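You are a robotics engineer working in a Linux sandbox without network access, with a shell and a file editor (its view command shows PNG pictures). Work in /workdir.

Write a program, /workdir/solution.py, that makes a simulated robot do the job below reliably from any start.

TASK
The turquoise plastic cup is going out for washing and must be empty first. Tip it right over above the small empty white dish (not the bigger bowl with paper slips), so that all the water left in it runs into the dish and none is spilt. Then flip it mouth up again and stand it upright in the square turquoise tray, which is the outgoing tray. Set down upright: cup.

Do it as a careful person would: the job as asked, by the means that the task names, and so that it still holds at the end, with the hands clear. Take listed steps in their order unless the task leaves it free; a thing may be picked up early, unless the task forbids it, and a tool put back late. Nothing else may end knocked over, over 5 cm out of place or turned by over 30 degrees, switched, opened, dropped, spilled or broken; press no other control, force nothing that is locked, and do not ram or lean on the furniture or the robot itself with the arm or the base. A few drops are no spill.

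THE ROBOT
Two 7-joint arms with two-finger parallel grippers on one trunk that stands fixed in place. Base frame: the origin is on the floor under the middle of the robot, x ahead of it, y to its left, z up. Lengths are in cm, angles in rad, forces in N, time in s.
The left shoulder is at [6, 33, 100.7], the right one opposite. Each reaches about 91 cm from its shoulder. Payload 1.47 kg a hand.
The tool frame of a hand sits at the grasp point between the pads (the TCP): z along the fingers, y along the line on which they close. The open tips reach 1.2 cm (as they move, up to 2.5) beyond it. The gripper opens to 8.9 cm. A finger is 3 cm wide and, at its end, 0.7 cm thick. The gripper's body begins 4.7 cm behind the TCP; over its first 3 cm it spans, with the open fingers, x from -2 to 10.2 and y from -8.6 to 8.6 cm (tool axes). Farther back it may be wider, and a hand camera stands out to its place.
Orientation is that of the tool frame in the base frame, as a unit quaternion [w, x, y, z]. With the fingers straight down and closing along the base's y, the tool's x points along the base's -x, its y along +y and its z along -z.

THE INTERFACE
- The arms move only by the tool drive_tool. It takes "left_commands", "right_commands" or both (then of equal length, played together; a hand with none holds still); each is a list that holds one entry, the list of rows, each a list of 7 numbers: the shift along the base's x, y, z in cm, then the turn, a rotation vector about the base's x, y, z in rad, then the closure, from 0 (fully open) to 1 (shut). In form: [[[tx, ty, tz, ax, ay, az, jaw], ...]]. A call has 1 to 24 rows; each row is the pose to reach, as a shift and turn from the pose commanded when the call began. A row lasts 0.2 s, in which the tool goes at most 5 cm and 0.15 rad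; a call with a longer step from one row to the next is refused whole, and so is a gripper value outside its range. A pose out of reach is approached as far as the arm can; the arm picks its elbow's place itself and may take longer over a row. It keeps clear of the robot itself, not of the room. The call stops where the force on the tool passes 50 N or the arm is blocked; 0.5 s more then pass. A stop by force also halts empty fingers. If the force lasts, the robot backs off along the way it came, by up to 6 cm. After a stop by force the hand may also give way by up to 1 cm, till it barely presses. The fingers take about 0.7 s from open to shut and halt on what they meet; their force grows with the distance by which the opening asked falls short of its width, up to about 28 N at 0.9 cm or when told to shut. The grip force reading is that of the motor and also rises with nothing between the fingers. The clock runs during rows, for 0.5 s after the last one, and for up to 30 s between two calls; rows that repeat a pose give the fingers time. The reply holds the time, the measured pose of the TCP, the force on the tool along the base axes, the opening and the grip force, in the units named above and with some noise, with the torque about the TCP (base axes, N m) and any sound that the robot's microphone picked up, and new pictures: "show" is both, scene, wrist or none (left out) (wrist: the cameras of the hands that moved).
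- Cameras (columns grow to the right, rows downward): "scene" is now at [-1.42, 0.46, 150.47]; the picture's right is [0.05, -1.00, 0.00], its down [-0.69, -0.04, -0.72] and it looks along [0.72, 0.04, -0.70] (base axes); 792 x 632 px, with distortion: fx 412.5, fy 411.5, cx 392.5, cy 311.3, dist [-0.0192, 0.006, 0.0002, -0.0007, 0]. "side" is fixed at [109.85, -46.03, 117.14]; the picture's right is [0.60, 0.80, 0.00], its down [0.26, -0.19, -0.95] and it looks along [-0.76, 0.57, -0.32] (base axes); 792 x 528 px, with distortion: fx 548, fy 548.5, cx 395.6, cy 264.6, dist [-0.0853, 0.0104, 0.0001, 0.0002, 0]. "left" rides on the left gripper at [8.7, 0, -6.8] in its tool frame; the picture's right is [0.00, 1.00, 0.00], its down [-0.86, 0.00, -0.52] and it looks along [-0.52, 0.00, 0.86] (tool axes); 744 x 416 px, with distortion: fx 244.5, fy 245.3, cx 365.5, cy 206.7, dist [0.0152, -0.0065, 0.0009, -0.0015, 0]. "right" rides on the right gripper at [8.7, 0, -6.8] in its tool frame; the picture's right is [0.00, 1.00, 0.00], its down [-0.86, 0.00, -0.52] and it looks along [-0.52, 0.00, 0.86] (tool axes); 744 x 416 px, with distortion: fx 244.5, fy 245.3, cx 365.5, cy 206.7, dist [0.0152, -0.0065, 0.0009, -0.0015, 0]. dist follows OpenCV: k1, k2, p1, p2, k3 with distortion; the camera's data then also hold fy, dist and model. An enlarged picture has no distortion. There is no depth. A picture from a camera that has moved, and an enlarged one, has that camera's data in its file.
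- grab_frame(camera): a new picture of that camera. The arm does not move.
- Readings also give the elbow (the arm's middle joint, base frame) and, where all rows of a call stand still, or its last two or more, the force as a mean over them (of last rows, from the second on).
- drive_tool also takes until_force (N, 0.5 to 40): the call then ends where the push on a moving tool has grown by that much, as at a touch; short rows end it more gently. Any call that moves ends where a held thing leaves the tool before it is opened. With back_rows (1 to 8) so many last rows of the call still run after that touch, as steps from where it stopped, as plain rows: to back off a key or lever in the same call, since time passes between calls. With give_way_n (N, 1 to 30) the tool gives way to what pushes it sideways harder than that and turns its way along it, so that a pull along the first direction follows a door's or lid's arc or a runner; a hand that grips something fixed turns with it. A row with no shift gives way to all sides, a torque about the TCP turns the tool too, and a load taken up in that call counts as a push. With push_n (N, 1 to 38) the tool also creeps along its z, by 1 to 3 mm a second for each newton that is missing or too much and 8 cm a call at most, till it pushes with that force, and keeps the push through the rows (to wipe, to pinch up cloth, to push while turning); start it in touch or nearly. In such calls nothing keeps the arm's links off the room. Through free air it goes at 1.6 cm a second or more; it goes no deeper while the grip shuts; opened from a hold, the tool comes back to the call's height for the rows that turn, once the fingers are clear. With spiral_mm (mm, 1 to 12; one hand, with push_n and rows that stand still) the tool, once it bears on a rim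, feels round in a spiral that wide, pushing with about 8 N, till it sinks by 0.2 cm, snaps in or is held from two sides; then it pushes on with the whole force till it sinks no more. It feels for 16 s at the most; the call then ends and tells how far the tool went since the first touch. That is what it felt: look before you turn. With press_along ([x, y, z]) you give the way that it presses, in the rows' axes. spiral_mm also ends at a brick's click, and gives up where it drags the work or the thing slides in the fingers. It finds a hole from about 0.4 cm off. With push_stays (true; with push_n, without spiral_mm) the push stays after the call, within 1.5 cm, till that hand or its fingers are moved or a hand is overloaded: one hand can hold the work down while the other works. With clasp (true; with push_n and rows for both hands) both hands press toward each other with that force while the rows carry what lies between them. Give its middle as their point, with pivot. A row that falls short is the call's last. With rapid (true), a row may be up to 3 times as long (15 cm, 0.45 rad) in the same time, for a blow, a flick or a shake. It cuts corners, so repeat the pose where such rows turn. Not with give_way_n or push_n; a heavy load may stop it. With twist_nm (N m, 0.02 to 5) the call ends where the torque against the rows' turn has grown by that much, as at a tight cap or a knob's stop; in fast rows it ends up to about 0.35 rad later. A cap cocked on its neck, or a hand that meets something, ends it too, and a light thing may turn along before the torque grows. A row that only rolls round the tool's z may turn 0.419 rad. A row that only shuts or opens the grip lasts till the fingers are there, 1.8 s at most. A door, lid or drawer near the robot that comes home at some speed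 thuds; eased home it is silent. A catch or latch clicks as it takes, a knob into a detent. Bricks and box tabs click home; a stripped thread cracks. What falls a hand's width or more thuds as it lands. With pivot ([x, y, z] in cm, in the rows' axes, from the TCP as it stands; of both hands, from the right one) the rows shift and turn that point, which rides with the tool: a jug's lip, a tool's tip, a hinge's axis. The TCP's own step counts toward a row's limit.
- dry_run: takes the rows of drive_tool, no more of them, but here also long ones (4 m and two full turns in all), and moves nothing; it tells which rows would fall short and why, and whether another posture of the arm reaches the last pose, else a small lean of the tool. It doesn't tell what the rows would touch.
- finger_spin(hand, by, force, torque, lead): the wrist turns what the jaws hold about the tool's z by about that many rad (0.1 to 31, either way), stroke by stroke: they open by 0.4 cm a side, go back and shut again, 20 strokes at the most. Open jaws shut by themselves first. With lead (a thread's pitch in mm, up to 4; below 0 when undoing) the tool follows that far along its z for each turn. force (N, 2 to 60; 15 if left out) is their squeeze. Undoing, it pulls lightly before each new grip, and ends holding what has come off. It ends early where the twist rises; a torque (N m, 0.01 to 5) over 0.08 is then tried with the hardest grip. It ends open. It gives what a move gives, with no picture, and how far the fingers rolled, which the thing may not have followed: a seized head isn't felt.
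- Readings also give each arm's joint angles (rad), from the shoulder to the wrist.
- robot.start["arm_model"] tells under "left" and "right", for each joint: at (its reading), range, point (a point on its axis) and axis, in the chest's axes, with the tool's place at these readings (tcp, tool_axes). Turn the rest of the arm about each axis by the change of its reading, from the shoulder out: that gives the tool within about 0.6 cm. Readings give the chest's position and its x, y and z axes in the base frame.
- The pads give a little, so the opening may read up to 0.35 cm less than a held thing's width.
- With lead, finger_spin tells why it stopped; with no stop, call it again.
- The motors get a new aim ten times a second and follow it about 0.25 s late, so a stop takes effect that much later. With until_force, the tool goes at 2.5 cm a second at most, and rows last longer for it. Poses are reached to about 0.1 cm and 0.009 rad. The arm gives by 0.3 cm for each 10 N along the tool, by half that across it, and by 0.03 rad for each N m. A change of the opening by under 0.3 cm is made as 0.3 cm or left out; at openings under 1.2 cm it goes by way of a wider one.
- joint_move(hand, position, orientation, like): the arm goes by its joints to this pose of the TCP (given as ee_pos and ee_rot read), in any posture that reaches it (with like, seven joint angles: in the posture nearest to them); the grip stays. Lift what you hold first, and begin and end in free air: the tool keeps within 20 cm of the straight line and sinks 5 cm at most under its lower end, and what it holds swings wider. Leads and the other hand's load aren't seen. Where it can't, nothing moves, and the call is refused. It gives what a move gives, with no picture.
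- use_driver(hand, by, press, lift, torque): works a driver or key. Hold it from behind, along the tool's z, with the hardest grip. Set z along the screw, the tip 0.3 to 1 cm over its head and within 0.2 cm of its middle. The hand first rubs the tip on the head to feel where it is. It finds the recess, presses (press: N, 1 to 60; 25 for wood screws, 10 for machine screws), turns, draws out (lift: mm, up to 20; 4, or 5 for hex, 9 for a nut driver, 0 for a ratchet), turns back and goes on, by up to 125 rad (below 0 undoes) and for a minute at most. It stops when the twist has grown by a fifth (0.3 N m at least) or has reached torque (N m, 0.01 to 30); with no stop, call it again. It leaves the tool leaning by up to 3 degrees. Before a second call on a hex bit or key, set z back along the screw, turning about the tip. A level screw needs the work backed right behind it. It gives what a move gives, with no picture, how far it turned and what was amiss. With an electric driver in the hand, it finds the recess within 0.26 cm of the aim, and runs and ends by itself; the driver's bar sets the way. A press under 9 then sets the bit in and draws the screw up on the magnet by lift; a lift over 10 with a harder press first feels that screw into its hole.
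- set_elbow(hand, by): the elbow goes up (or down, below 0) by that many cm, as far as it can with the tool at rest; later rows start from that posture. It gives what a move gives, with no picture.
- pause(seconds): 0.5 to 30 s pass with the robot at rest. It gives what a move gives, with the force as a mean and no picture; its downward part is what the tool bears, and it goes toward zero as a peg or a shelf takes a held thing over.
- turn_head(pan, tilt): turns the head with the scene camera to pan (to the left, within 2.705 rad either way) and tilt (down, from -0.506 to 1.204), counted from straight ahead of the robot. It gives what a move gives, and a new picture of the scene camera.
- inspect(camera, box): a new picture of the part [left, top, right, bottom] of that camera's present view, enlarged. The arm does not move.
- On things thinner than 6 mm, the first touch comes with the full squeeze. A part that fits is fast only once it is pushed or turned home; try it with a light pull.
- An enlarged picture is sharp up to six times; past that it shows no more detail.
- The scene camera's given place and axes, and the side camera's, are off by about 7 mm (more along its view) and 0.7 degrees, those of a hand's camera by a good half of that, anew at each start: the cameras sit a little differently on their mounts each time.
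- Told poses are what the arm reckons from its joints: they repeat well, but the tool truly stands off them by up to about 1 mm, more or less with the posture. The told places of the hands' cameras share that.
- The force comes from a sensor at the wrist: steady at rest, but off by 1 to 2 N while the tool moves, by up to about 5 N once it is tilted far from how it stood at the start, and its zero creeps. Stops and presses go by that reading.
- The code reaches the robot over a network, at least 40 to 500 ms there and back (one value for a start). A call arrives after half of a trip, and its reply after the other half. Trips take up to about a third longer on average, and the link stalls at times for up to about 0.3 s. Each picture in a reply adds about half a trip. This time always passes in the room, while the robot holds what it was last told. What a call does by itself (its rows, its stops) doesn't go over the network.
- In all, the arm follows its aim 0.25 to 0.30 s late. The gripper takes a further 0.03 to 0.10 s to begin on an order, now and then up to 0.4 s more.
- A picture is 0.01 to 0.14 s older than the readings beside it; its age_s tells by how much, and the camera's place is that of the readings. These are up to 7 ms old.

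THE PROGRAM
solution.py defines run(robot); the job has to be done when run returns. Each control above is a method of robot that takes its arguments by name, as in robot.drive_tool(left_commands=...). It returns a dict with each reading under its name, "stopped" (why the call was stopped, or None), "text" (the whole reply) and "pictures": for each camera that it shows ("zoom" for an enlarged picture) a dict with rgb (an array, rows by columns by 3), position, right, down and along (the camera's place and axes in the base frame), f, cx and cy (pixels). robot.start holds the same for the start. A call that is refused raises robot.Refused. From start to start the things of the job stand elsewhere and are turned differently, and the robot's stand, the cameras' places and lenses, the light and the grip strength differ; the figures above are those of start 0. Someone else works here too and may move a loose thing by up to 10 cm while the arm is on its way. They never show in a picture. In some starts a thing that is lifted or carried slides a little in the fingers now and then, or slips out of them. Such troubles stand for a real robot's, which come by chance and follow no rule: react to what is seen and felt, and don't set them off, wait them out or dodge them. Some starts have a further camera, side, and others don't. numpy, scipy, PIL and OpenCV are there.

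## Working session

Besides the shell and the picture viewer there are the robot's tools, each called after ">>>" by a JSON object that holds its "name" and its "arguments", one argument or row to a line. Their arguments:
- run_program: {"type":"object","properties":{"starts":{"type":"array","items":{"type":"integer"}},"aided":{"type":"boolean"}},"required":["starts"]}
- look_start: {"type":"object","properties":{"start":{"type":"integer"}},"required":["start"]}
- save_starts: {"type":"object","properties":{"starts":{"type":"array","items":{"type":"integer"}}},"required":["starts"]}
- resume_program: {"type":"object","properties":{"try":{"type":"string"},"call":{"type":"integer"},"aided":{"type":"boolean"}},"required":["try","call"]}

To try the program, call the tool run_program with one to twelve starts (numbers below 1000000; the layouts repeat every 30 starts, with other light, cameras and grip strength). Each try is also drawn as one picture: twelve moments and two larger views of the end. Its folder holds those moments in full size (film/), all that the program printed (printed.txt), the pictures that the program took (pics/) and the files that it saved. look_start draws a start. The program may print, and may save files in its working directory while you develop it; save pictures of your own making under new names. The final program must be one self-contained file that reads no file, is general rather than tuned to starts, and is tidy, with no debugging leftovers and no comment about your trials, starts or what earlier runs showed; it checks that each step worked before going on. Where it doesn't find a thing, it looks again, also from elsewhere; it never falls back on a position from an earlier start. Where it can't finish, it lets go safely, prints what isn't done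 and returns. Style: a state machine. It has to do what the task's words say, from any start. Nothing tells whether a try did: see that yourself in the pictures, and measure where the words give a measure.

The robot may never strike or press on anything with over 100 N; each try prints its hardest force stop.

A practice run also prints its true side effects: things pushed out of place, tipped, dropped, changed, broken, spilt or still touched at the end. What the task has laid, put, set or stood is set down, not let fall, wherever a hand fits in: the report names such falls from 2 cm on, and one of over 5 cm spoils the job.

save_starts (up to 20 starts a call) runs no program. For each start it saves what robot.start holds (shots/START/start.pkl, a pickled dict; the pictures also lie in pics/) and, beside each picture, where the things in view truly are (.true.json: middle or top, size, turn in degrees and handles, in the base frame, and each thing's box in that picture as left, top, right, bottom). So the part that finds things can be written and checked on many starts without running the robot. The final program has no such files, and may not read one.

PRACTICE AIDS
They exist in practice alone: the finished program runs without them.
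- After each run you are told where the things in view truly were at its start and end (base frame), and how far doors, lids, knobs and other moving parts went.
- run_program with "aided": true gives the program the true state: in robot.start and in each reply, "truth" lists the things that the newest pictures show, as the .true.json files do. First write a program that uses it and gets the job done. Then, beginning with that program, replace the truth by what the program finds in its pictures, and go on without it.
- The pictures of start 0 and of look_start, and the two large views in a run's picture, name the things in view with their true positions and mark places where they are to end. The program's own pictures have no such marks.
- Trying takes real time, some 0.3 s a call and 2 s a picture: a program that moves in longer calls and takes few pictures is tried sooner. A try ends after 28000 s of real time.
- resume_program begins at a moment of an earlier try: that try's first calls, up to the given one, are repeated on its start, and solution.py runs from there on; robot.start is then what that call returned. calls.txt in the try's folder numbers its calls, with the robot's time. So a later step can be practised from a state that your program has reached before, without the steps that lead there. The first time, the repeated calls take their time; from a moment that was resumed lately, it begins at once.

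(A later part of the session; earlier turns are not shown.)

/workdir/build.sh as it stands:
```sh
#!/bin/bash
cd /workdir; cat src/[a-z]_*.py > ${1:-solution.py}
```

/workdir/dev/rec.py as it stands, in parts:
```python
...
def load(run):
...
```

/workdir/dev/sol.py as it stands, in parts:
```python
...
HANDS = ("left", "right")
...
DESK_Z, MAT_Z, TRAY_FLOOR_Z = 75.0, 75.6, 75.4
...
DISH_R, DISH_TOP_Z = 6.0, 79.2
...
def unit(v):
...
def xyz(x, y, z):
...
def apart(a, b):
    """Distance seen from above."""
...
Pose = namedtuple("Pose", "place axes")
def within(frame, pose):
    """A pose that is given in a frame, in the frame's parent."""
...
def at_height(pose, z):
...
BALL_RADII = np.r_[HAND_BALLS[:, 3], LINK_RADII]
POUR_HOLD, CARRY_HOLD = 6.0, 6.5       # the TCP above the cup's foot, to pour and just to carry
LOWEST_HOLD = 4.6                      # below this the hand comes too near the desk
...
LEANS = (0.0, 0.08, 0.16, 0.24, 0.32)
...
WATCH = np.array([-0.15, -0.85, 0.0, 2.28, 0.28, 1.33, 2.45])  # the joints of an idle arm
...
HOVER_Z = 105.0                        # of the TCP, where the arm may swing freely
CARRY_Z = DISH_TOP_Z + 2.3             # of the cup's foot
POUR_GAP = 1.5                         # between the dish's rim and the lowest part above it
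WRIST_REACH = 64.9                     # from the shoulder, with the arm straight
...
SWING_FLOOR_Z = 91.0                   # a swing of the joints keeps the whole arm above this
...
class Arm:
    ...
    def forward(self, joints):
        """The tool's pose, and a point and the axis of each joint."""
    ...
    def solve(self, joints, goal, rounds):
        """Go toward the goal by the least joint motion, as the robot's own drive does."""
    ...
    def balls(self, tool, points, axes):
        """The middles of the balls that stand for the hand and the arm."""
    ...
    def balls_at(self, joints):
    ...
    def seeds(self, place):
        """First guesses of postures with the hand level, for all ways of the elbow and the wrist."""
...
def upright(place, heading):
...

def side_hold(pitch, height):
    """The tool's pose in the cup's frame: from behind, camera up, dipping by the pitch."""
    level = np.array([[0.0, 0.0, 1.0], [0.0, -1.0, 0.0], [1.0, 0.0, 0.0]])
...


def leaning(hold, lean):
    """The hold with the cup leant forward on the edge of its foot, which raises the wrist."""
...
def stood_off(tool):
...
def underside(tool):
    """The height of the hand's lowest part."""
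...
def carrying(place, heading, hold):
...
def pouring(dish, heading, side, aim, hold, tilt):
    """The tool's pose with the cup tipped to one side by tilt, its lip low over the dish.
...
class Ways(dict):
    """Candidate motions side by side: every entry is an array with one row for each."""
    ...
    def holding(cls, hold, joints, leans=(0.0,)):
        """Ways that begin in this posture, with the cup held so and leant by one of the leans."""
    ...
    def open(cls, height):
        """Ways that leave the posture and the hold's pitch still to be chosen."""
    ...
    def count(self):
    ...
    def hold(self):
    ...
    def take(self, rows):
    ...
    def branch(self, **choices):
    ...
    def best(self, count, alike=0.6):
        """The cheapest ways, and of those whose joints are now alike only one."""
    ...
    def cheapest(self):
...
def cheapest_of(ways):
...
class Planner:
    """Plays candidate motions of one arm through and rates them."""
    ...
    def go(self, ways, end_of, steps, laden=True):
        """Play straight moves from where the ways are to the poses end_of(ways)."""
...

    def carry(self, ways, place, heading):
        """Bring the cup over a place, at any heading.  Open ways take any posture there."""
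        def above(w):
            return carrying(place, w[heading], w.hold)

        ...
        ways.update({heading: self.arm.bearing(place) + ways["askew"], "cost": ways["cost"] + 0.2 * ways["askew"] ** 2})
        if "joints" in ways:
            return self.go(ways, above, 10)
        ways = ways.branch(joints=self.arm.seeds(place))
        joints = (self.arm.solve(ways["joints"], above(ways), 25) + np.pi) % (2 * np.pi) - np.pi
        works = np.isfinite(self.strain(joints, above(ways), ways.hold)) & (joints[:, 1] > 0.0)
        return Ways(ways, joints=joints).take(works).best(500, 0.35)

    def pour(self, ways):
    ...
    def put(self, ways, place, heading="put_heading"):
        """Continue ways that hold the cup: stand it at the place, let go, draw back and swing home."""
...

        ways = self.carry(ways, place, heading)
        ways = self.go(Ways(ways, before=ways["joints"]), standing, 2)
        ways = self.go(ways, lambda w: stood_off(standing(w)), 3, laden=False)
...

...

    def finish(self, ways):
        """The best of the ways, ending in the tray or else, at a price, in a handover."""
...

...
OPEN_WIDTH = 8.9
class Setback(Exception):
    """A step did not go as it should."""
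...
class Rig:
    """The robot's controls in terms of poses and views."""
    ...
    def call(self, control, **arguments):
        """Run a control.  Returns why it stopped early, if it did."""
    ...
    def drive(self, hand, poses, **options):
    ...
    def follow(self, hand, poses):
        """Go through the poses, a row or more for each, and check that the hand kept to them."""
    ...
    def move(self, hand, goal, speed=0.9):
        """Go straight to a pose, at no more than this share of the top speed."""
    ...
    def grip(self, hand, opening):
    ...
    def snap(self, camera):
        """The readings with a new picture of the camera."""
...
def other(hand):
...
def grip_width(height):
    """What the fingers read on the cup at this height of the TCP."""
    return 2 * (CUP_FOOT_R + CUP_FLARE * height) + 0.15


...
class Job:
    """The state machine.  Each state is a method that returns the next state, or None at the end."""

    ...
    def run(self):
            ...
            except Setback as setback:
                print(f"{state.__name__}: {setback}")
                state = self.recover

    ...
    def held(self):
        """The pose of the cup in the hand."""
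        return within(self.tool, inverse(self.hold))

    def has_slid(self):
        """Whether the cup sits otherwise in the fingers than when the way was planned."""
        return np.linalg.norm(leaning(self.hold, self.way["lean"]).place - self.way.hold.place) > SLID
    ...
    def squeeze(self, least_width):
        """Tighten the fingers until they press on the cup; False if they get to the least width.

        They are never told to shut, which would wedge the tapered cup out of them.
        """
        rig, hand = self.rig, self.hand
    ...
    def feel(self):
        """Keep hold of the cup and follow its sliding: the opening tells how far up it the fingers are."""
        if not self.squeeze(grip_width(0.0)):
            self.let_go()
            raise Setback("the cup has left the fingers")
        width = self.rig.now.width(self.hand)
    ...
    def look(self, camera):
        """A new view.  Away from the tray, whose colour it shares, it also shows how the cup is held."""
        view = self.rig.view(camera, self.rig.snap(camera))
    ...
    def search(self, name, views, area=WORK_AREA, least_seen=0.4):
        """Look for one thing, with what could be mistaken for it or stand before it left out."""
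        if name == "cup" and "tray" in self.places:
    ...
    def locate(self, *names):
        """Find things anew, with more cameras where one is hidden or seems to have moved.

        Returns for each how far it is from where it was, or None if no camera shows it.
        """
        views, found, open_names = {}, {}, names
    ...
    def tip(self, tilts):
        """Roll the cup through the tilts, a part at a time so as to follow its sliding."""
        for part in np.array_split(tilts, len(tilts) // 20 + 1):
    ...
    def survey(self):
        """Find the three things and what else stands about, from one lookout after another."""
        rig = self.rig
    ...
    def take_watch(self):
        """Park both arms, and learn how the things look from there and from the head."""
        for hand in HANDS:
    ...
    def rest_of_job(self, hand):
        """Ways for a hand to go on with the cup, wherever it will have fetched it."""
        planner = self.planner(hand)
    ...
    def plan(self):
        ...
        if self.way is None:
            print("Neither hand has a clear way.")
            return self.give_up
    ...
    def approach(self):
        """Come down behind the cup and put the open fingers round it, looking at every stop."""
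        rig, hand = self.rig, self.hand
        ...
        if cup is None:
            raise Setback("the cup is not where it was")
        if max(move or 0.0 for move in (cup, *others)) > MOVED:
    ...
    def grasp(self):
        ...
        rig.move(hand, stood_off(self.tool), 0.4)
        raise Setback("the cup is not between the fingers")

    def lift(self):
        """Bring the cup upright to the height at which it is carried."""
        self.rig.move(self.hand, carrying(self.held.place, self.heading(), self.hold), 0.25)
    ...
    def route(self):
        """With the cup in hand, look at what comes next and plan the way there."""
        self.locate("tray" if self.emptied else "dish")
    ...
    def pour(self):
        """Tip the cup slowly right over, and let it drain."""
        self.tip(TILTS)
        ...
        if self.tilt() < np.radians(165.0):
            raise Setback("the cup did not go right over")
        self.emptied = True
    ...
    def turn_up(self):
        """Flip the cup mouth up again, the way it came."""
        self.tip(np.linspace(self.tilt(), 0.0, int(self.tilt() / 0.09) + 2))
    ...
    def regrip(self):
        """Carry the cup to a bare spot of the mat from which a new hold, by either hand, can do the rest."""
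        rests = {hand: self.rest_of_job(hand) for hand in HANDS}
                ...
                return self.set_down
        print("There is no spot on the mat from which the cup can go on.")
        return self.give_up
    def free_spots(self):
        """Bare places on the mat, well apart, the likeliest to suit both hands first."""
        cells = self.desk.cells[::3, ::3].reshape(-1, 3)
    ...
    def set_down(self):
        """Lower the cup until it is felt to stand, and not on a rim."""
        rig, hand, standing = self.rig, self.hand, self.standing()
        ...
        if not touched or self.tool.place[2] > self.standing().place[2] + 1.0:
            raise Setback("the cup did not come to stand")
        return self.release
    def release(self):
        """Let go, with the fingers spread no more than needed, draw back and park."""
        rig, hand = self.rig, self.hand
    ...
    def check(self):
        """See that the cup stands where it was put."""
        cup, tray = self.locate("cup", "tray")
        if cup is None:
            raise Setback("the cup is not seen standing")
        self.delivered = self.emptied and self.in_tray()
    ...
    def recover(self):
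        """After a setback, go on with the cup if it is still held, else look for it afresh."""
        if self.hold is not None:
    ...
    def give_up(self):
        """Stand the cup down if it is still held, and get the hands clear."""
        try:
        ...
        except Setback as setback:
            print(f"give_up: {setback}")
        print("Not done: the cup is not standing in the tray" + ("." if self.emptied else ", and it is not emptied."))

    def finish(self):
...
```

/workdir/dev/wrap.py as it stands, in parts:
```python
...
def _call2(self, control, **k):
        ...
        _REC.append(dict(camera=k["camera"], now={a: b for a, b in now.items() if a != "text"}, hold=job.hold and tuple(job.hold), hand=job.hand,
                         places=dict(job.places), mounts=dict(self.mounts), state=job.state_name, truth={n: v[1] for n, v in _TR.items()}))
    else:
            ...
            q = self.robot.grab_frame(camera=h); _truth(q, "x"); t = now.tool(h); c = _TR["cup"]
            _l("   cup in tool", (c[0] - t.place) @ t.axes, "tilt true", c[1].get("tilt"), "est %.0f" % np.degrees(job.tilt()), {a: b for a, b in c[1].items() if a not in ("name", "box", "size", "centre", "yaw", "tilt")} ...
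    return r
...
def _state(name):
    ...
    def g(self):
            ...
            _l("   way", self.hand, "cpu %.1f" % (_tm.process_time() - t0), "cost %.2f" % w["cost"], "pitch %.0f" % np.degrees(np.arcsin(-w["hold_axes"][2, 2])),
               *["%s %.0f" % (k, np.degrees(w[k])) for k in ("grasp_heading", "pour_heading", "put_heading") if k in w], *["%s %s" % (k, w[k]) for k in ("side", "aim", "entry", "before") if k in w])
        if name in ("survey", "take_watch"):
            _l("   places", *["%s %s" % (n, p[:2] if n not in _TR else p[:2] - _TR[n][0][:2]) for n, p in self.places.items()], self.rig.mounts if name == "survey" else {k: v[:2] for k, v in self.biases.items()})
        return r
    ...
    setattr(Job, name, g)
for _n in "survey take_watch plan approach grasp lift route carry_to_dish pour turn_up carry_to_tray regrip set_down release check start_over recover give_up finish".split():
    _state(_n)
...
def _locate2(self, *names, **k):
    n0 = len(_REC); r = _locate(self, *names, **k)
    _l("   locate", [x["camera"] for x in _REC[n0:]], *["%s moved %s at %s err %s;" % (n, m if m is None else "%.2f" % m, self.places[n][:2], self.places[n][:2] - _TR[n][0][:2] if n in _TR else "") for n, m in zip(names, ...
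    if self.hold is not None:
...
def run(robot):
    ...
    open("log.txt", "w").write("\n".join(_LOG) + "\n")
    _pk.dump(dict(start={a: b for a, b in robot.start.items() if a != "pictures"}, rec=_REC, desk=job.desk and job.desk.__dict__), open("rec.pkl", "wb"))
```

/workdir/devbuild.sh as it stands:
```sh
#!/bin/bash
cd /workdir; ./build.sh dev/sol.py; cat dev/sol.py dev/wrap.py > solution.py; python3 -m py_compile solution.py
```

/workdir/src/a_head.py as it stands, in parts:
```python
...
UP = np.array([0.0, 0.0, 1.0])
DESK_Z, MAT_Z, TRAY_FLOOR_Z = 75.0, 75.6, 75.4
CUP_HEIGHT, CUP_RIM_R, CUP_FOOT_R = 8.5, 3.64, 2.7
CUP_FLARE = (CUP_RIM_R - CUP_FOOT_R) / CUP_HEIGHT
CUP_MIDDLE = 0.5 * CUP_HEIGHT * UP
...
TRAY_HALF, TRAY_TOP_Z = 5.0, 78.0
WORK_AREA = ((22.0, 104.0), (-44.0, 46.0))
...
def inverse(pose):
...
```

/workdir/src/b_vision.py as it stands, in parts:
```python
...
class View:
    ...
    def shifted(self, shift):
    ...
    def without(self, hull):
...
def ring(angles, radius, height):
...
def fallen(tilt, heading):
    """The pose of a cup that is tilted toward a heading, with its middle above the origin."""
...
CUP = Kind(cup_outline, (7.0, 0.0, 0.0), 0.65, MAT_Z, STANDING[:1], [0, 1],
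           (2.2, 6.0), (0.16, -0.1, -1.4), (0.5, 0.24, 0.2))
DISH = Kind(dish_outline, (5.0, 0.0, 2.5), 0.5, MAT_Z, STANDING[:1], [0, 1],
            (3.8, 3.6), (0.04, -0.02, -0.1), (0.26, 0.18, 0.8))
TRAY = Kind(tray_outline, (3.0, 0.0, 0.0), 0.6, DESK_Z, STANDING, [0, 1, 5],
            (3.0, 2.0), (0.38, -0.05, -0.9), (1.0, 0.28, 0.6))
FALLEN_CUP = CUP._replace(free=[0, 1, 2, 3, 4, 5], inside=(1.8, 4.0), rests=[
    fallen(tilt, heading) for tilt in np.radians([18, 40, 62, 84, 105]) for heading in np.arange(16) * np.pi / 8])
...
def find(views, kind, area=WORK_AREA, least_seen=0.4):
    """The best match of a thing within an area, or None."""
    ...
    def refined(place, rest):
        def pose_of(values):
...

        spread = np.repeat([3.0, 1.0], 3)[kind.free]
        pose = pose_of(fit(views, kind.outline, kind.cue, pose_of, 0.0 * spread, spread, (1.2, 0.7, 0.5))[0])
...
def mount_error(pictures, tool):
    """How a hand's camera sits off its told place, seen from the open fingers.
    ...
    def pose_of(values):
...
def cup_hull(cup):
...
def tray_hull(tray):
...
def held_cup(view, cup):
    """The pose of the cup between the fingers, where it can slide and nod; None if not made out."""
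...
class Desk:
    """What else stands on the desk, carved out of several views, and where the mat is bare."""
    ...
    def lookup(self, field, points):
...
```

```bash
cd /workdir && python3 - <<'E'
def sub(f,a,b):
    s=open(f).read(); assert s.count(a)==1,(f,a,s.count(a)); open(f,'w').write(s.replace(a,b))
V,P,R,J='src/b_vision.py','src/c_plan.py','src/d_rig.py','src/e_job.py'
sub(V,'spread = np.repeat([3.0, 1.0], 3)[kind.free]','spread = np.array([3.0, 3.0, 1.0, 1.0, 1.0, 1.0])[kind.free]')
sub(P,'''CARRY_Z = DISH_TOP_Z + 2.3             # of the cup's foot
''','''CARRY_Z = DISH_TOP_Z + 1.2             # of the cup's foot
RIGHTING_Z = 88.5                      # of the TCP, where a fallen cup can be turned upright
''')
sub(P,'''def side_hold(pitch, height):''','''def facing(cup, toward):
    """The cup's frame, turned about its axis so that x points as nearly as it can toward a direction."""
    across = unit(np.cross(cup.axes[:, 2], toward))
    return Pose(cup.place, np.stack([np.cross(across, cup.axes[:, 2]), across, cup.axes[:, 2] + 0.0 * across], -1))


def side_hold(pitch, height):''')
sub(P,'''        if "joints" in ways:
            return self.go(ways, above, 10)
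        ways = ways.branch(joints=self.arm.seeds(place))
        joints = (self.arm.solve(ways["joints"], above(ways), 25) + np.pi) % (2 * np.pi) - np.pi
        works = np.isfinite(self.strain(joints, above(ways), ways.hold)) & (joints[:, 1] > 0.0)
        return Ways(ways, joints=joints).take(works).best(500, 0.35)
''','''        return self.go(ways, above, 10) if "joints" in ways else self.enter(ways, above, place)
''')
sub(P,'''    def carry(self, ways, place, heading):''','''    def enter(self, ways, pose_of, place):
        """Give open ways all the postures in which the tool has the pose pose_of(ways), near a place."""
        ways = ways.branch(joints=self.arm.seeds(place))
        joints = (self.arm.solve(ways["joints"], pose_of(ways), 25) + np.pi) % (2 * np.pi) - np.pi
        works = np.isfinite(self.strain(joints, pose_of(ways), ways.hold)) & (joints[:, 1] > 0.0)
        return Ways(ways, joints=joints).take(works).best(500, 0.35)

    def leave(self, ways, pose_of):
        """Continue ways that end at the cup: draw back, rise and check the swing home."""
        ways = self.go(ways, lambda w: stood_off(pose_of(w)), 3, laden=False)
        ways = self.go(ways, lambda w: at_height(stood_off(pose_of(w)), HOVER_Z), 5, laden=False)
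        if ways.count:
            swing = np.concatenate([WATCH + share * (ways["joints"] - WATCH) for share in np.arange(1, 8) / 8])
            lowest = (self.arm.balls(*self.arm.forward(swing))[..., 2] - BALL_RADII).min(-1)
            strain = np.where(lowest > SWING_FLOOR_Z, self.strain(swing), np.inf)
            ways["cost"] = ways["cost"] + strain.reshape(7, -1).max(0)
        return ways.take(np.isfinite(ways["cost"]))

    def carry(self, ways, place, heading):''')
s=open(P).read()
i=s.index('        ways = self.go(Ways(ways, before=ways["joints"]), standing, 2)'); j=s.index('    def finish(self, ways)')
s=s[:i]+'''        ways = self.leave(self.go(Ways(ways, before=ways["joints"]), standing, 2), standing)
        return Ways(ways, joints=ways["before"], hover=ways["joints"])

    def fetch(self, ways, cup):
        """Begin ways by fetching the standing cup, which is putting it there played backward."""
        ways = self.put(Ways(ways, after=ways["joints"]), cup, "grasp_heading")
        toward = xyz(np.cos(ways["grasp_heading"]), np.sin(ways["grasp_heading"]), 0.0)
        return Ways(ways, joints=ways["after"], entry=ways["hover"], toward=toward).best(80)

    def pick_up(self, ways, cup):
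        """Begin open ways by taking a cup that lies or leans, and righting it in the air."""
        def grasping(w):
            return within(facing(cup, w["toward"]), w.hold)

        ways = ways.branch(toward=ring(np.arange(24) * np.pi / 12, 1.0, 0.0)[0] @ cup.axes.T)
        ways = self.enter(ways.take(underside(grasping(ways)) > MAT_Z), grasping, cup.place)
        ways = self.leave(Ways(ways, before=ways["joints"]), grasping)
        ways = Ways(ways, joints=ways["before"], entry=ways["joints"]).best(60)
        ways = self.go(ways, lambda w: at_height(grasping(w), RIGHTING_Z), 2)
        return self.carry(ways, cup.place, "level_heading").best(80)

'''+s[j:]
open(P,'w').write(s)
E
./build.sh dev/sol.py
cat > dev/t26.py <<'E'
from rec import *
import sys
rng=np.random.default_rng(int(sys.argv[1]))
runs=sorted(glob.glob('/workdir/runs/009_start*')); ok=[]
for k in range(int(sys.argv[2])):
    run=runs[rng.integers(len(runs))].split('/')[-1]; rig,d=load(run); r=d['rec'][7]
    desk=Desk.__new__(Desk); desk.__dict__.update(d['desk']); dish,tray=r['places']['dish'],r['places']['tray']
    while 1:
        p=dish+rng.uniform()*(tray-dish)+xyz(*rng.normal(0,5,2),0); p[2]=MAT_Z
        if apart(p,dish)>11.5 and apart(p,tray)>10.5: break
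    h=rng.uniform(-np.pi,np.pi); f=fallen(np.radians(84),h); cup=Pose(p+f.place,f.axes); o=[]; t0=time.process_time()
    for hand in HANDS:
        pl=Planner(rig.arms[hand],desk,dish,tray,rig.arms[other(hand)].balls_at(WATCH))
        w=pl.finish(pl.pick_up(Ways.open(POUR_HOLD),cup))
        o.append('-' if w is None else '%.1f%s'%(w['cost'],'' if 'put_heading' in w else 'h'))
    ok.append(o!=['-','-']); print(run,p[:2],'mouth %.0f'%np.degrees(h),o,'%.1fs'%(time.process_time()-t0))
print(np.mean(ok))
E
cd dev && nproc && python3 -c "
from rec import *
rig,d=load('009_start17'); print(rig.arms['left'].low,rig.arms['left'].high)" && python3 t26.py 0 24
```

```text
2
[-3.05 -2.02 -3.05 -0.05 -3.05 -1.66 -3.05] [3.05 2.06 3.05 3.16 3.05 3.11 3.05]
009_start27 [ 65.67 -13.85] mouth 83 ['2.6', '1.6'] 1.8s
009_start24 [61.28 -7.35] mouth -179 ['1.2', '2.0'] 2.1s
009_start21 [77.49  4.69] mouth 61 ['-', '-'] 0.2s
009_start27 [ 71.95 -12.75] mouth 179 ['2.2', '2.7'] 1.8s
009_start26 [ 61.83 -16.45] mouth -40 ['-', '3.9'] 0.7s
009_start28 [68.11 -4.65] mouth 154 ['3.7', '1.2'] 1.9s
009_start21 [ 74.13 -32.91] mouth 162 ['-', '2.6'] 0.8s
009_start22 [64.6  12.85] mouth 11 ['-', '-'] 0.2s
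009_start19 [67.51 -3.84] mouth 156 ['2.3', '1.5'] 2.7s
009_start26 [56.8   1.81] mouth 152 ['1.7', '1.7'] 2.5s
009_start28 [83.56 -8.75] mouth -170 ['-', '4.4'] 0.5s
009_start20 [67.67 -6.07] mouth 5 ['-', '-'] 0.3s
009_start27 [ 69.64 -16.7 ] mouth 140 ['3.0', '1.7'] 1.7s
009_start28 [66.54 -3.05] mouth -128 ['4.9', '1.3'] 1.8s
009_start26 [55.27  2.12] mouth -49 ['1.3', '1.4'] 2.0s
009_start21 [ 68.68 -14.92] mouth 131 ['2.5', '1.6'] 2.3s
009_start21 [ 73.24 -12.23] mouth 172 ['2.7', '2.0'] 2.0s
009_start17 [66.33 11.56] mouth -114 ['1.5', '2.0'] 2.4s
009_start20 [66.58 -5.76] mouth 153 ['2.8', '2.1'] 2.2s
009_start27 [ 70.41 -27.25] mouth -129 ['-', '-'] 0.2s
009_start18 [72.51 -2.4 ] mouth 148 ['2.6', '2.1'] 2.4s
009_start25 [89.41  0.16] mouth -1 ['-', '-'] 0.2s
009_start17 [53.47 -1.08] mouth -14 ['1.3', '1.4'] 2.1s
009_start18 [72.92  0.02] mouth 28 ['-', '-'] 0.2s
0.75
```

```bash
cd /workdir && cat > src/e_job.py <<'E'

# -------------------------------------------------------------------------- the job

FOOTPRINT = {"cup": 6.5, "dish": 7.0, "tray": 7.5}

# Postures that look down on the desk: from above its middle, from nearer, from farther out.
LOOKOUTS = np.array([(0.27, 0.35, 0.0, 1.27, 0.0, 1.52, -2.87),
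                     (0.25, -0.2, 0.0, 1.85, 0.0, 1.45, -2.89),
                     (0.25, 0.62, 0.0, 0.88, 0.0, 1.55, -2.89)])
TILTS = np.radians(np.r_[np.arange(0.0, 28.0, 4.0), np.arange(28.0, 124.0, 2.5), np.linspace(126.0, 180.0, 11)])
CARRY_SPEED = 0.45
SQUEEZE = 0.32             # the fingers are asked to close by about this much more than they can
FINGER_PLAY = 0.7          # between a pad and the cup that it lets go of
MOVED = 1.5                # a thing seen this far from its place calls for a new plan
SLID = 0.5                 # and so does a cup that has slid this far in the fingers
DRAIN_S = 3.0
TOUCH_N = 4.0
MOST_VISITS = 16           # of any one state, before the job is given up


def other(hand):
    return HANDS[1 - HANDS.index(hand)]


def grip_width(height):
    """What the fingers read on the cup at this height of the TCP."""
    return 2 * (CUP_FOOT_R + CUP_FLARE * height) + 0.15


def around(place, reach):
    return [(middle - reach, middle + reach) for middle in place[:2]]


def tilt_of(cup):
    return np.arccos(np.clip(cup.axes[2, 2], -1.0, 1.0))


def mouth_of(cup):
    return cup.place + CUP_HEIGHT * cup.axes[:, 2]


class Job:
    """The state machine.  Each state is a method that returns the next state, or None at the end."""

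    def __init__(self, robot):
        self.rig = Rig(robot)
        self.kinds = {"cup": CUP, "dish": DISH, "tray": TRAY}
        self.poses = {}       # of the things, as last seen
        self.biases = {}      # what a camera at rest misjudges a thing's place by
        self.desk = None
        self.hand = None      # the one at work; the other watches
        self.way = None       # its plan
        self.hold = None      # its tool's pose in the cup's frame, while it has the cup
        self.width = None     # and its opening when that was last known
        self.target = None    # where it is to stand the cup
        self.emptied = False
        self.dropped = False  # the cup came to where it is by a fall

    def run(self):
        state, visits = self.survey, Counter()
        while state is not None:
            visits[state] += 1
            if visits[state] > MOST_VISITS:
                state = self.give_up
            try:
                state = state()
            except Setback as setback:
                print(f"{state.__name__}: {setback}")
                state = self.recover

    # ---- what is known

    @property
    def tool(self):
        return self.rig.now.tool(self.hand)

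    @property
    def held(self):
        """The pose of the cup in the hand."""
        return within(self.tool, inverse(self.hold))

    @property
    def dish(self):
        return self.poses["dish"].place

    @property
    def tray(self):
        return xyz(*self.poses["tray"].place[:2], TRAY_FLOOR_Z)

    def has_fallen(self):
        return self.kinds["cup"] is FALLEN_CUP

    def has_slid(self):
        """Whether the cup sits otherwise in the fingers than when the way was planned."""
        return np.linalg.norm(leaning(self.hold, self.way["lean"]).place - self.way.hold.place) > SLID

    def is_delivered(self):
        in_tray = apart(self.poses["cup"].place, self.tray) < TRAY_HALF - CUP_FOOT_R + 0.5
        return in_tray and self.emptied and not self.dropped and not self.has_fallen()

    # ---- sensing

    def squeeze(self, least_width):
        """Tighten the fingers until they press on the cup; False if they get to the least width.

        They are never told to shut, which would wedge the tapered cup out of them.
        """
        rig, hand = self.rig, self.hand
        while rig.now.width(hand) > least_width and rig.now.width(hand) - rig.openings[hand] < SQUEEZE / 2:
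            rig.grip(hand, rig.openings[hand] - SQUEEZE)
        return rig.now.width(hand) > least_width

    def feel(self):
        """Keep hold of the cup and follow its sliding: the opening tells how far up it the fingers are."""
        if not self.squeeze(grip_width(0.0)):
            self.let_go(dropped=True)
            raise Setback("the cup has left the fingers")
        width = self.rig.now.width(self.hand)
        self.hold = Pose(self.hold.place + (width - self.width) / (2 * CUP_FLARE) * UP, self.hold.axes)
        self.width = width

    def look(self, camera):
        """A new view.  Away from the tray, whose colour it shares, it also shows how the cup is held."""
        if self.hold is None:
            return self.rig.view(camera, self.rig.snap(camera))
        self.feel()
        view = self.rig.view(camera, self.rig.snap(camera))
        if camera == self.hand and apart(self.held.place, self.tray) > 13.0:
            cup = held_cup(view, self.held)
            self.hold = self.hold if cup is None else within(inverse(cup), self.tool)
        return view.without(cup_hull(self.held))

    def search(self, name, views, area=WORK_AREA, least_seen=0.4):
        """Look for one thing, with what could be mistaken for it or stand before it left out."""
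        if name == "cup" and "tray" in self.poses:
            views = [view.without(tray_hull(self.poses["tray"])) for view in views]
        elif name != "cup" and "cup" in self.poses and self.hold is None:
            views = [view.without(cup_hull(self.poses["cup"])) for view in views]
        return find(views, self.kinds[name], area, least_seen)

    def identify(self, name, views):
        """Find a thing anywhere on the desk.  Once it has been handled, the cup may have fallen over."""
        if name == "cup" and self.hand is not None:
            self.kinds[name] = FALLEN_CUP
            cup = self.search(name, views)
            if cup is not None and tilt_of(cup) > 0.25:
                return cup
            self.kinds[name] = CUP
        return self.search(name, views)

    def locate(self, *names):
        """Find things anew, with more cameras where one is hidden or seems to have moved.

        Returns for each how far it is from where it was, or None if no camera shows it.
        """
        views, found, open_names = {}, {}, names
        for camera in (self.hand, other(self.hand), "scene"):
            views[camera] = self.look(camera)
            for name in open_names:
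                usable = [view if source == self.hand else view.shifted(-self.biases[source, name])
                          for source, view in views.items() if source == self.hand or (source, name) in self.biases]
                match = self.search(name, usable, around(self.poses[name].place, 14.0), 0.55)
                if match is not None:
                    found[name] = match
            moves = {name: apart(match.place, self.poses[name].place) for name, match in found.items()}
            open_names = [name for name in names if moves.get(name, np.inf) > MOVED]
            if not open_names:
                break
        self.poses.update(found)
        return [moves.get(name) for name in names]

    # ---- planning

    def planner(self, hand):
        return Planner(self.rig.arms[hand], self.desk, self.dish, self.tray, self.rig.arms[other(hand)].balls_at(WATCH))

    def from_here(self, leans=(0.0,)):
        return Ways.holding(self.hold, self.rig.now.joints(self.hand), leans)

    def rest_of_job(self, hand):
        """Ways for a hand to go on with the cup, wherever it will have fetched it."""
        if self.emptied:
            return self.planner(hand).put(Ways.open(CARRY_HOLD), self.tray).best(120)
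        return self.planner(hand).pour(Ways.open(POUR_HOLD))

    def best_way(self, hand):
        """How a hand best takes the cup, so that it can do the rest."""
        planner, cup = self.planner(hand), self.poses["cup"]
        if self.has_fallen():
            return planner.finish(planner.pick_up(Ways.open(POUR_HOLD), cup))
        fetched = planner.fetch(self.rest_of_job(hand), cup.place)
        return fetched.cheapest() if self.emptied else planner.finish(fetched)

    def free_spots(self):
        """Bare places on the mat, well apart, the likeliest to suit both hands first."""
        cells = self.desk.cells[::3, ::3].reshape(-1, 3)
        room = np.min([self.desk.lookup(self.desk.mat, cells) - 5.0, self.desk.lookup(self.desk.to_tall, cells) - 12.0,
                       apart(cells, self.dish) - 13.0, apart(cells, self.tray) - 14.0], axis=0)
        cells = cells[room > 0.0]
        spots = []
        for cell in cells[np.argsort(apart(cells, xyz(58.0, 0.0, 0.0)))]:
            if all(apart(cell, spot) > 7.0 for spot in spots):
                spots.append(cell)
        return spots[:10]

    def grasp_pose(self):
        return within(facing(self.poses["cup"], self.way["toward"]), self.way.hold)

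    def pour_pose(self, tilt):
        way = self.way
        return pouring(self.dish, way["pour_heading"], way["side"], way["aim"], self.hold, tilt)

    def put_pose(self):
        return within(upright(self.target, self.way["put_heading"]), leaning(self.hold, self.way["lean"]))

    # ---- acting

    def park(self, hand):
        tool = self.rig.now.tool(hand)
        if tool.place[2] < HOVER_Z - 1.0:
            self.rig.move(hand, at_height(tool, HOVER_Z))
        self.rig.swing(hand, WATCH)

    def tip(self, tilts):
        """Roll the cup through the tilts, a part at a time so as to follow its sliding."""
        for part in np.array_split(tilts, len(tilts) // 20 + 1):
            self.feel()
            self.rig.follow(self.hand, [self.pour_pose(tilt) for tilt in part])

    def carry_to(self, spot):
        """Bring the cup over a spot of the mat, if there is a way."""
        way = self.planner(self.hand).put(self.from_here(LEANS), spot).cheapest()
        if way is not None:
            self.way, self.target = way, spot
            self.rig.move(self.hand, carrying(spot, way["put_heading"], way.hold), CARRY_SPEED)
            self.look(self.hand)
        return way is not None

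    def let_go(self, dropped):
        self.poses["cup"] = upright(xyz(*self.held.place[:2], MAT_Z), 0.0)
        self.hold, self.dropped = None, dropped

    # ---- the states

    def survey(self):
        """Find the three things and what else stands about, from one lookout after another."""
        rig = self.rig
        moments = {hand: [rig.snap(hand)] for hand in HANDS}
        for lookout in LOOKOUTS:
            views = []
            for hand in HANDS:
                rig.swing(hand, lookout)
            for hand in HANDS:
                moments[hand] = [moments[hand][-1], rig.snap(hand)]
                if hand not in rig.mounts:
                    rig.mounts[hand] = mount_error([moment["pictures"][hand] for moment in moments[hand]],
                                                   moments[hand][0].tool(hand))
                views += [rig.view(hand, moment) for moment in moments[hand]]
            missing = set(self.kinds)
            for name in ("tray", "cup", "dish", "tray"):
                found = self.identify(name, views) if name in missing else None
                if found is not None:
                    self.poses[name] = found
                    missing.remove(name)
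            if "cup" not in missing:
                missing -= {name for name, pose in self.poses.items()
                            if apart(pose.place, self.poses["cup"].place) < FOOTPRINT[name] + CUP_HEIGHT}
            if not missing:
                self.desk = Desk(views, [(pose.place + pose.axes @ CUP_MIDDLE, FOOTPRINT[name])
                                         for name, pose in self.poses.items()])
                return self.take_watch
        print("Not found on the desk:", ", ".join(sorted(missing)))
        return self.give_up

    def take_watch(self):
        """Park both arms, and learn how the things look from there and from the head."""
        for hand in HANDS:
            self.park(hand)
        if self.is_delivered():
            return self.finish
        if self.has_fallen() and not self.emptied:
            print("The cup fell over before it was emptied, so its water is not all in the dish.")
        self.biases = {}
        for camera, most in (("left", 2.5), ("right", 2.5), ("scene", 5.5)):
            view = self.look(camera)
            for name, pose in self.poses.items():
                found = self.search(name, [view], around(pose.place, most + 5.0))
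                if found is not None and apart(found.place, pose.place) < most:
                    self.biases[camera, name] = found.place - pose.place
        return self.plan

    def plan(self):
        """Choose the hand and its way."""
        ways = {hand: self.best_way(hand) for hand in HANDS}
        self.way = cheapest_of(ways.values())
        if self.way is None:
            print("Neither hand has a clear way.")
            return self.give_up
        self.hand = next(hand for hand in HANDS if ways[hand] is self.way)
        return self.approach

    def approach(self):
        """Come down behind the cup and put the open fingers round it, looking at every stop."""
        rig, hand = self.rig, self.hand
        rig.swing(hand, self.way["entry"])
        if max(move or 0.0 for move in self.locate("cup", "dish", "tray")) > MOVED:
            return self.start_over
        rig.move(hand, stood_off(self.grasp_pose()))
        cup, = self.locate("cup")
        if cup is None:
            raise Setback("the cup is not where it was")
        if cup > MOVED:
            return self.start_over
        rig.move(hand, stood_off(self.grasp_pose()), 0.3)
        rig.move(hand, self.grasp_pose(), 0.35)
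        return self.grasp

    def grasp(self):
        """Centre the fingers on the cup and close them."""
        rig, hand = self.rig, self.hand
        expected = facing(self.poses["cup"], self.way["toward"])
        cup = held_cup(self.look(hand), expected)
        if cup is not None and np.linalg.norm(mouth_of(cup) - mouth_of(expected)) < MOVED:
            self.poses["cup"] = Pose(expected.place + mouth_of(cup) - mouth_of(expected), expected.axes)
            rig.move(hand, self.grasp_pose(), 0.2)
            width = grip_width(self.way.hold.place[2])
            rig.grip(hand, width - SQUEEZE)
            if self.squeeze(width - 0.6) and rig.now.width(hand) < width + 0.6:
                self.hold, self.width = self.way.hold, rig.now.width(hand)
                return self.right_up if self.has_fallen() else self.lift
            rig.grip(hand, OPEN_WIDTH)
        rig.move(hand, stood_off(self.tool), 0.4)
        raise Setback("the cup is not between the fingers")

    def right_up(self):
        """Raise the fallen cup and turn it upright."""
        self.kinds["cup"] = CUP
        self.rig.move(self.hand, at_height(self.tool, RIGHTING_Z), CARRY_SPEED)
        self.rig.move(self.hand, carrying(self.poses["cup"].place, self.way["level_heading"], self.hold))
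        return self.route

    def lift(self):
        """Bring the cup upright to the height at which it is carried."""
        heading = np.arctan2(-self.held.axes[0, 1], self.held.axes[1, 1])
        self.rig.move(self.hand, carrying(self.held.place, heading, self.hold), 0.25)
        return self.route

    def route(self):
        """With the cup in hand, look at what comes next and plan the way there."""
        self.locate("tray" if self.emptied else "dish")
        if tilt_of(self.held) > 0.1 or self.held.place[2] < CARRY_Z - 0.6:
            return self.lift
        if self.hold.place[2] < LOWEST_HOLD:
            return self.regrip
        planner = self.planner(self.hand)
        if self.emptied:
            self.way = planner.put(self.from_here(LEANS[:2]), self.tray).cheapest()
        else:
            self.way = planner.finish(planner.pour(self.from_here()))
        if self.way is None:
            return self.regrip
        return self.carry_to_tray if self.emptied else self.carry_to_dish

    def carry_to_dish(self):
        self.rig.move(self.hand, self.pour_pose(0.0), CARRY_SPEED)
        dish, = self.locate("dish")
        return self.route if (dish or 0.0) > MOVED or self.has_slid() else self.pour

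    def pour(self):
        """Tip the cup slowly right over, and let it drain."""
        self.tip(TILTS)
        self.rig.call("pause", seconds=DRAIN_S)
        self.feel()
        if tilt_of(self.held) < np.radians(165.0):
            raise Setback("the cup did not go right over")
        self.emptied = True
        return self.turn_up

    def turn_up(self):
        """Flip the cup mouth up again, the way it came."""
        tilt = tilt_of(self.held)
        self.tip(np.linspace(tilt, 0.0, int(tilt / 0.09) + 2))
        return self.route

    def carry_to_tray(self):
        self.rig.move(self.hand, carrying(self.tray, self.way["put_heading"], self.way.hold), CARRY_SPEED)
        tray, = self.locate("tray")
        self.target = self.tray
        return self.route if (tray or 0.0) > MOVED or self.has_slid() else self.set_down

    def regrip(self):
        """Carry the cup to a bare spot of the mat from which a new hold, by either hand, can do the rest."""
        rests = {hand: self.rest_of_job(hand) for hand in HANDS}
        for spot in self.free_spots():
            if any(self.planner(hand).fetch(rests[hand], spot).count for hand in HANDS) and self.carry_to(spot):
                return self.set_down
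        print("There is no spot on the mat from which the cup can go on.")
        return self.give_up

    def set_down(self):
        """Lower the cup until it is felt to stand, and not on a rim."""
        rig, hand, standing = self.rig, self.hand, self.put_pose()
        rig.move(hand, at_height(standing, standing.place[2] + 4.5), 0.3)
        gaps = np.r_[np.arange(4.0, 1.2, -0.5), np.arange(1.2, -1.9, -0.2)]
        touched = rig.drive(hand, [at_height(standing, standing.place[2] + gap) for gap in gaps], until_force=TOUCH_N)
        self.feel()
        if not touched or self.tool.place[2] > self.put_pose().place[2] + 1.0:
            raise Setback("the cup did not come to stand")
        return self.release

    def release(self):
        """Let go, with the fingers spread no more than needed, draw back and park."""
        rig, hand = self.rig, self.hand
        self.let_go(dropped=False)
        rig.grip(hand, rig.now.width(hand) + 2 * FINGER_PLAY)
        rig.move(hand, stood_off(self.tool), 0.4)
        rig.grip(hand, OPEN_WIDTH)
        self.park(hand)
        return self.check

    def check(self):
        """See that the cup stands where it was put."""
        cup, _ = self.locate("cup", "tray")
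        if cup is None:
            raise Setback("the cup is not seen standing")
        return self.finish if self.is_delivered() else self.plan

    def start_over(self):
        self.park(self.hand)
        return self.plan

    def recover(self):
        """After a setback, go on with the cup if it is still held, else look for it afresh."""
        if self.hold is not None:
            self.feel()
            return self.turn_up if tilt_of(self.held) > 0.5 and "side" in self.way else self.lift
        if self.hand is not None:
            self.rig.grip(self.hand, OPEN_WIDTH)
            self.park(self.hand)
        return self.survey

    def give_up(self):
        """Stand the cup down if it is still held, and get the hands clear."""
        try:
            if self.hold is not None:
                self.recover()()
                if any(self.carry_to(spot) for spot in self.free_spots()):
                    self.set_down()
                    self.release()
            if self.hold is None:
                for hand in HANDS:
                    self.park(hand)
        except Setback as setback:
            print(f"give_up: {setback}")
        print("Not done: the cup is not standing in the tray" + ("." if self.emptied else ", and it is not emptied."))

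    def finish(self):
        print("Done: the cup is empty and stands in the tray.")


def run(robot):
    Job(robot).run()
E
python3 - <<'E'
s=open('dev/wrap.py').read()
s=s.replace('places=dict(job.places)','places={n: p.place for n, p in job.poses.items()}, poses={n: (p.place, p.axes) for n, p in job.poses.items()}')
s=s.replace('for n, p in self.places.items()]','for n, p in ((n, q.place + q.axes @ CUP_MIDDLE) for n, q in self.poses.items())], "cup axis", self.poses["cup"].axes[:, 2] if "cup" in self.poses else None, _TR.get("cup", (0, 0))[1]')
s=s.replace('self.places[n][:2] - _TR','(self.poses[n].place + self.poses[n].axes @ CUP_MIDDLE)[:2] - _TR').replace('self.places[n][:2]','self.poses[n].place[:2]')
s=s.replace('job.tilt()','tilt_of(job.held)').replace('approach grasp lift','approach grasp right_up lift').replace('"pour_heading", "put_heading")','"level_heading", "pour_heading", "put_heading")')
open('dev/wrap.py','w').write(s)
E
./devbuild.sh
```

```text
(no output)
```

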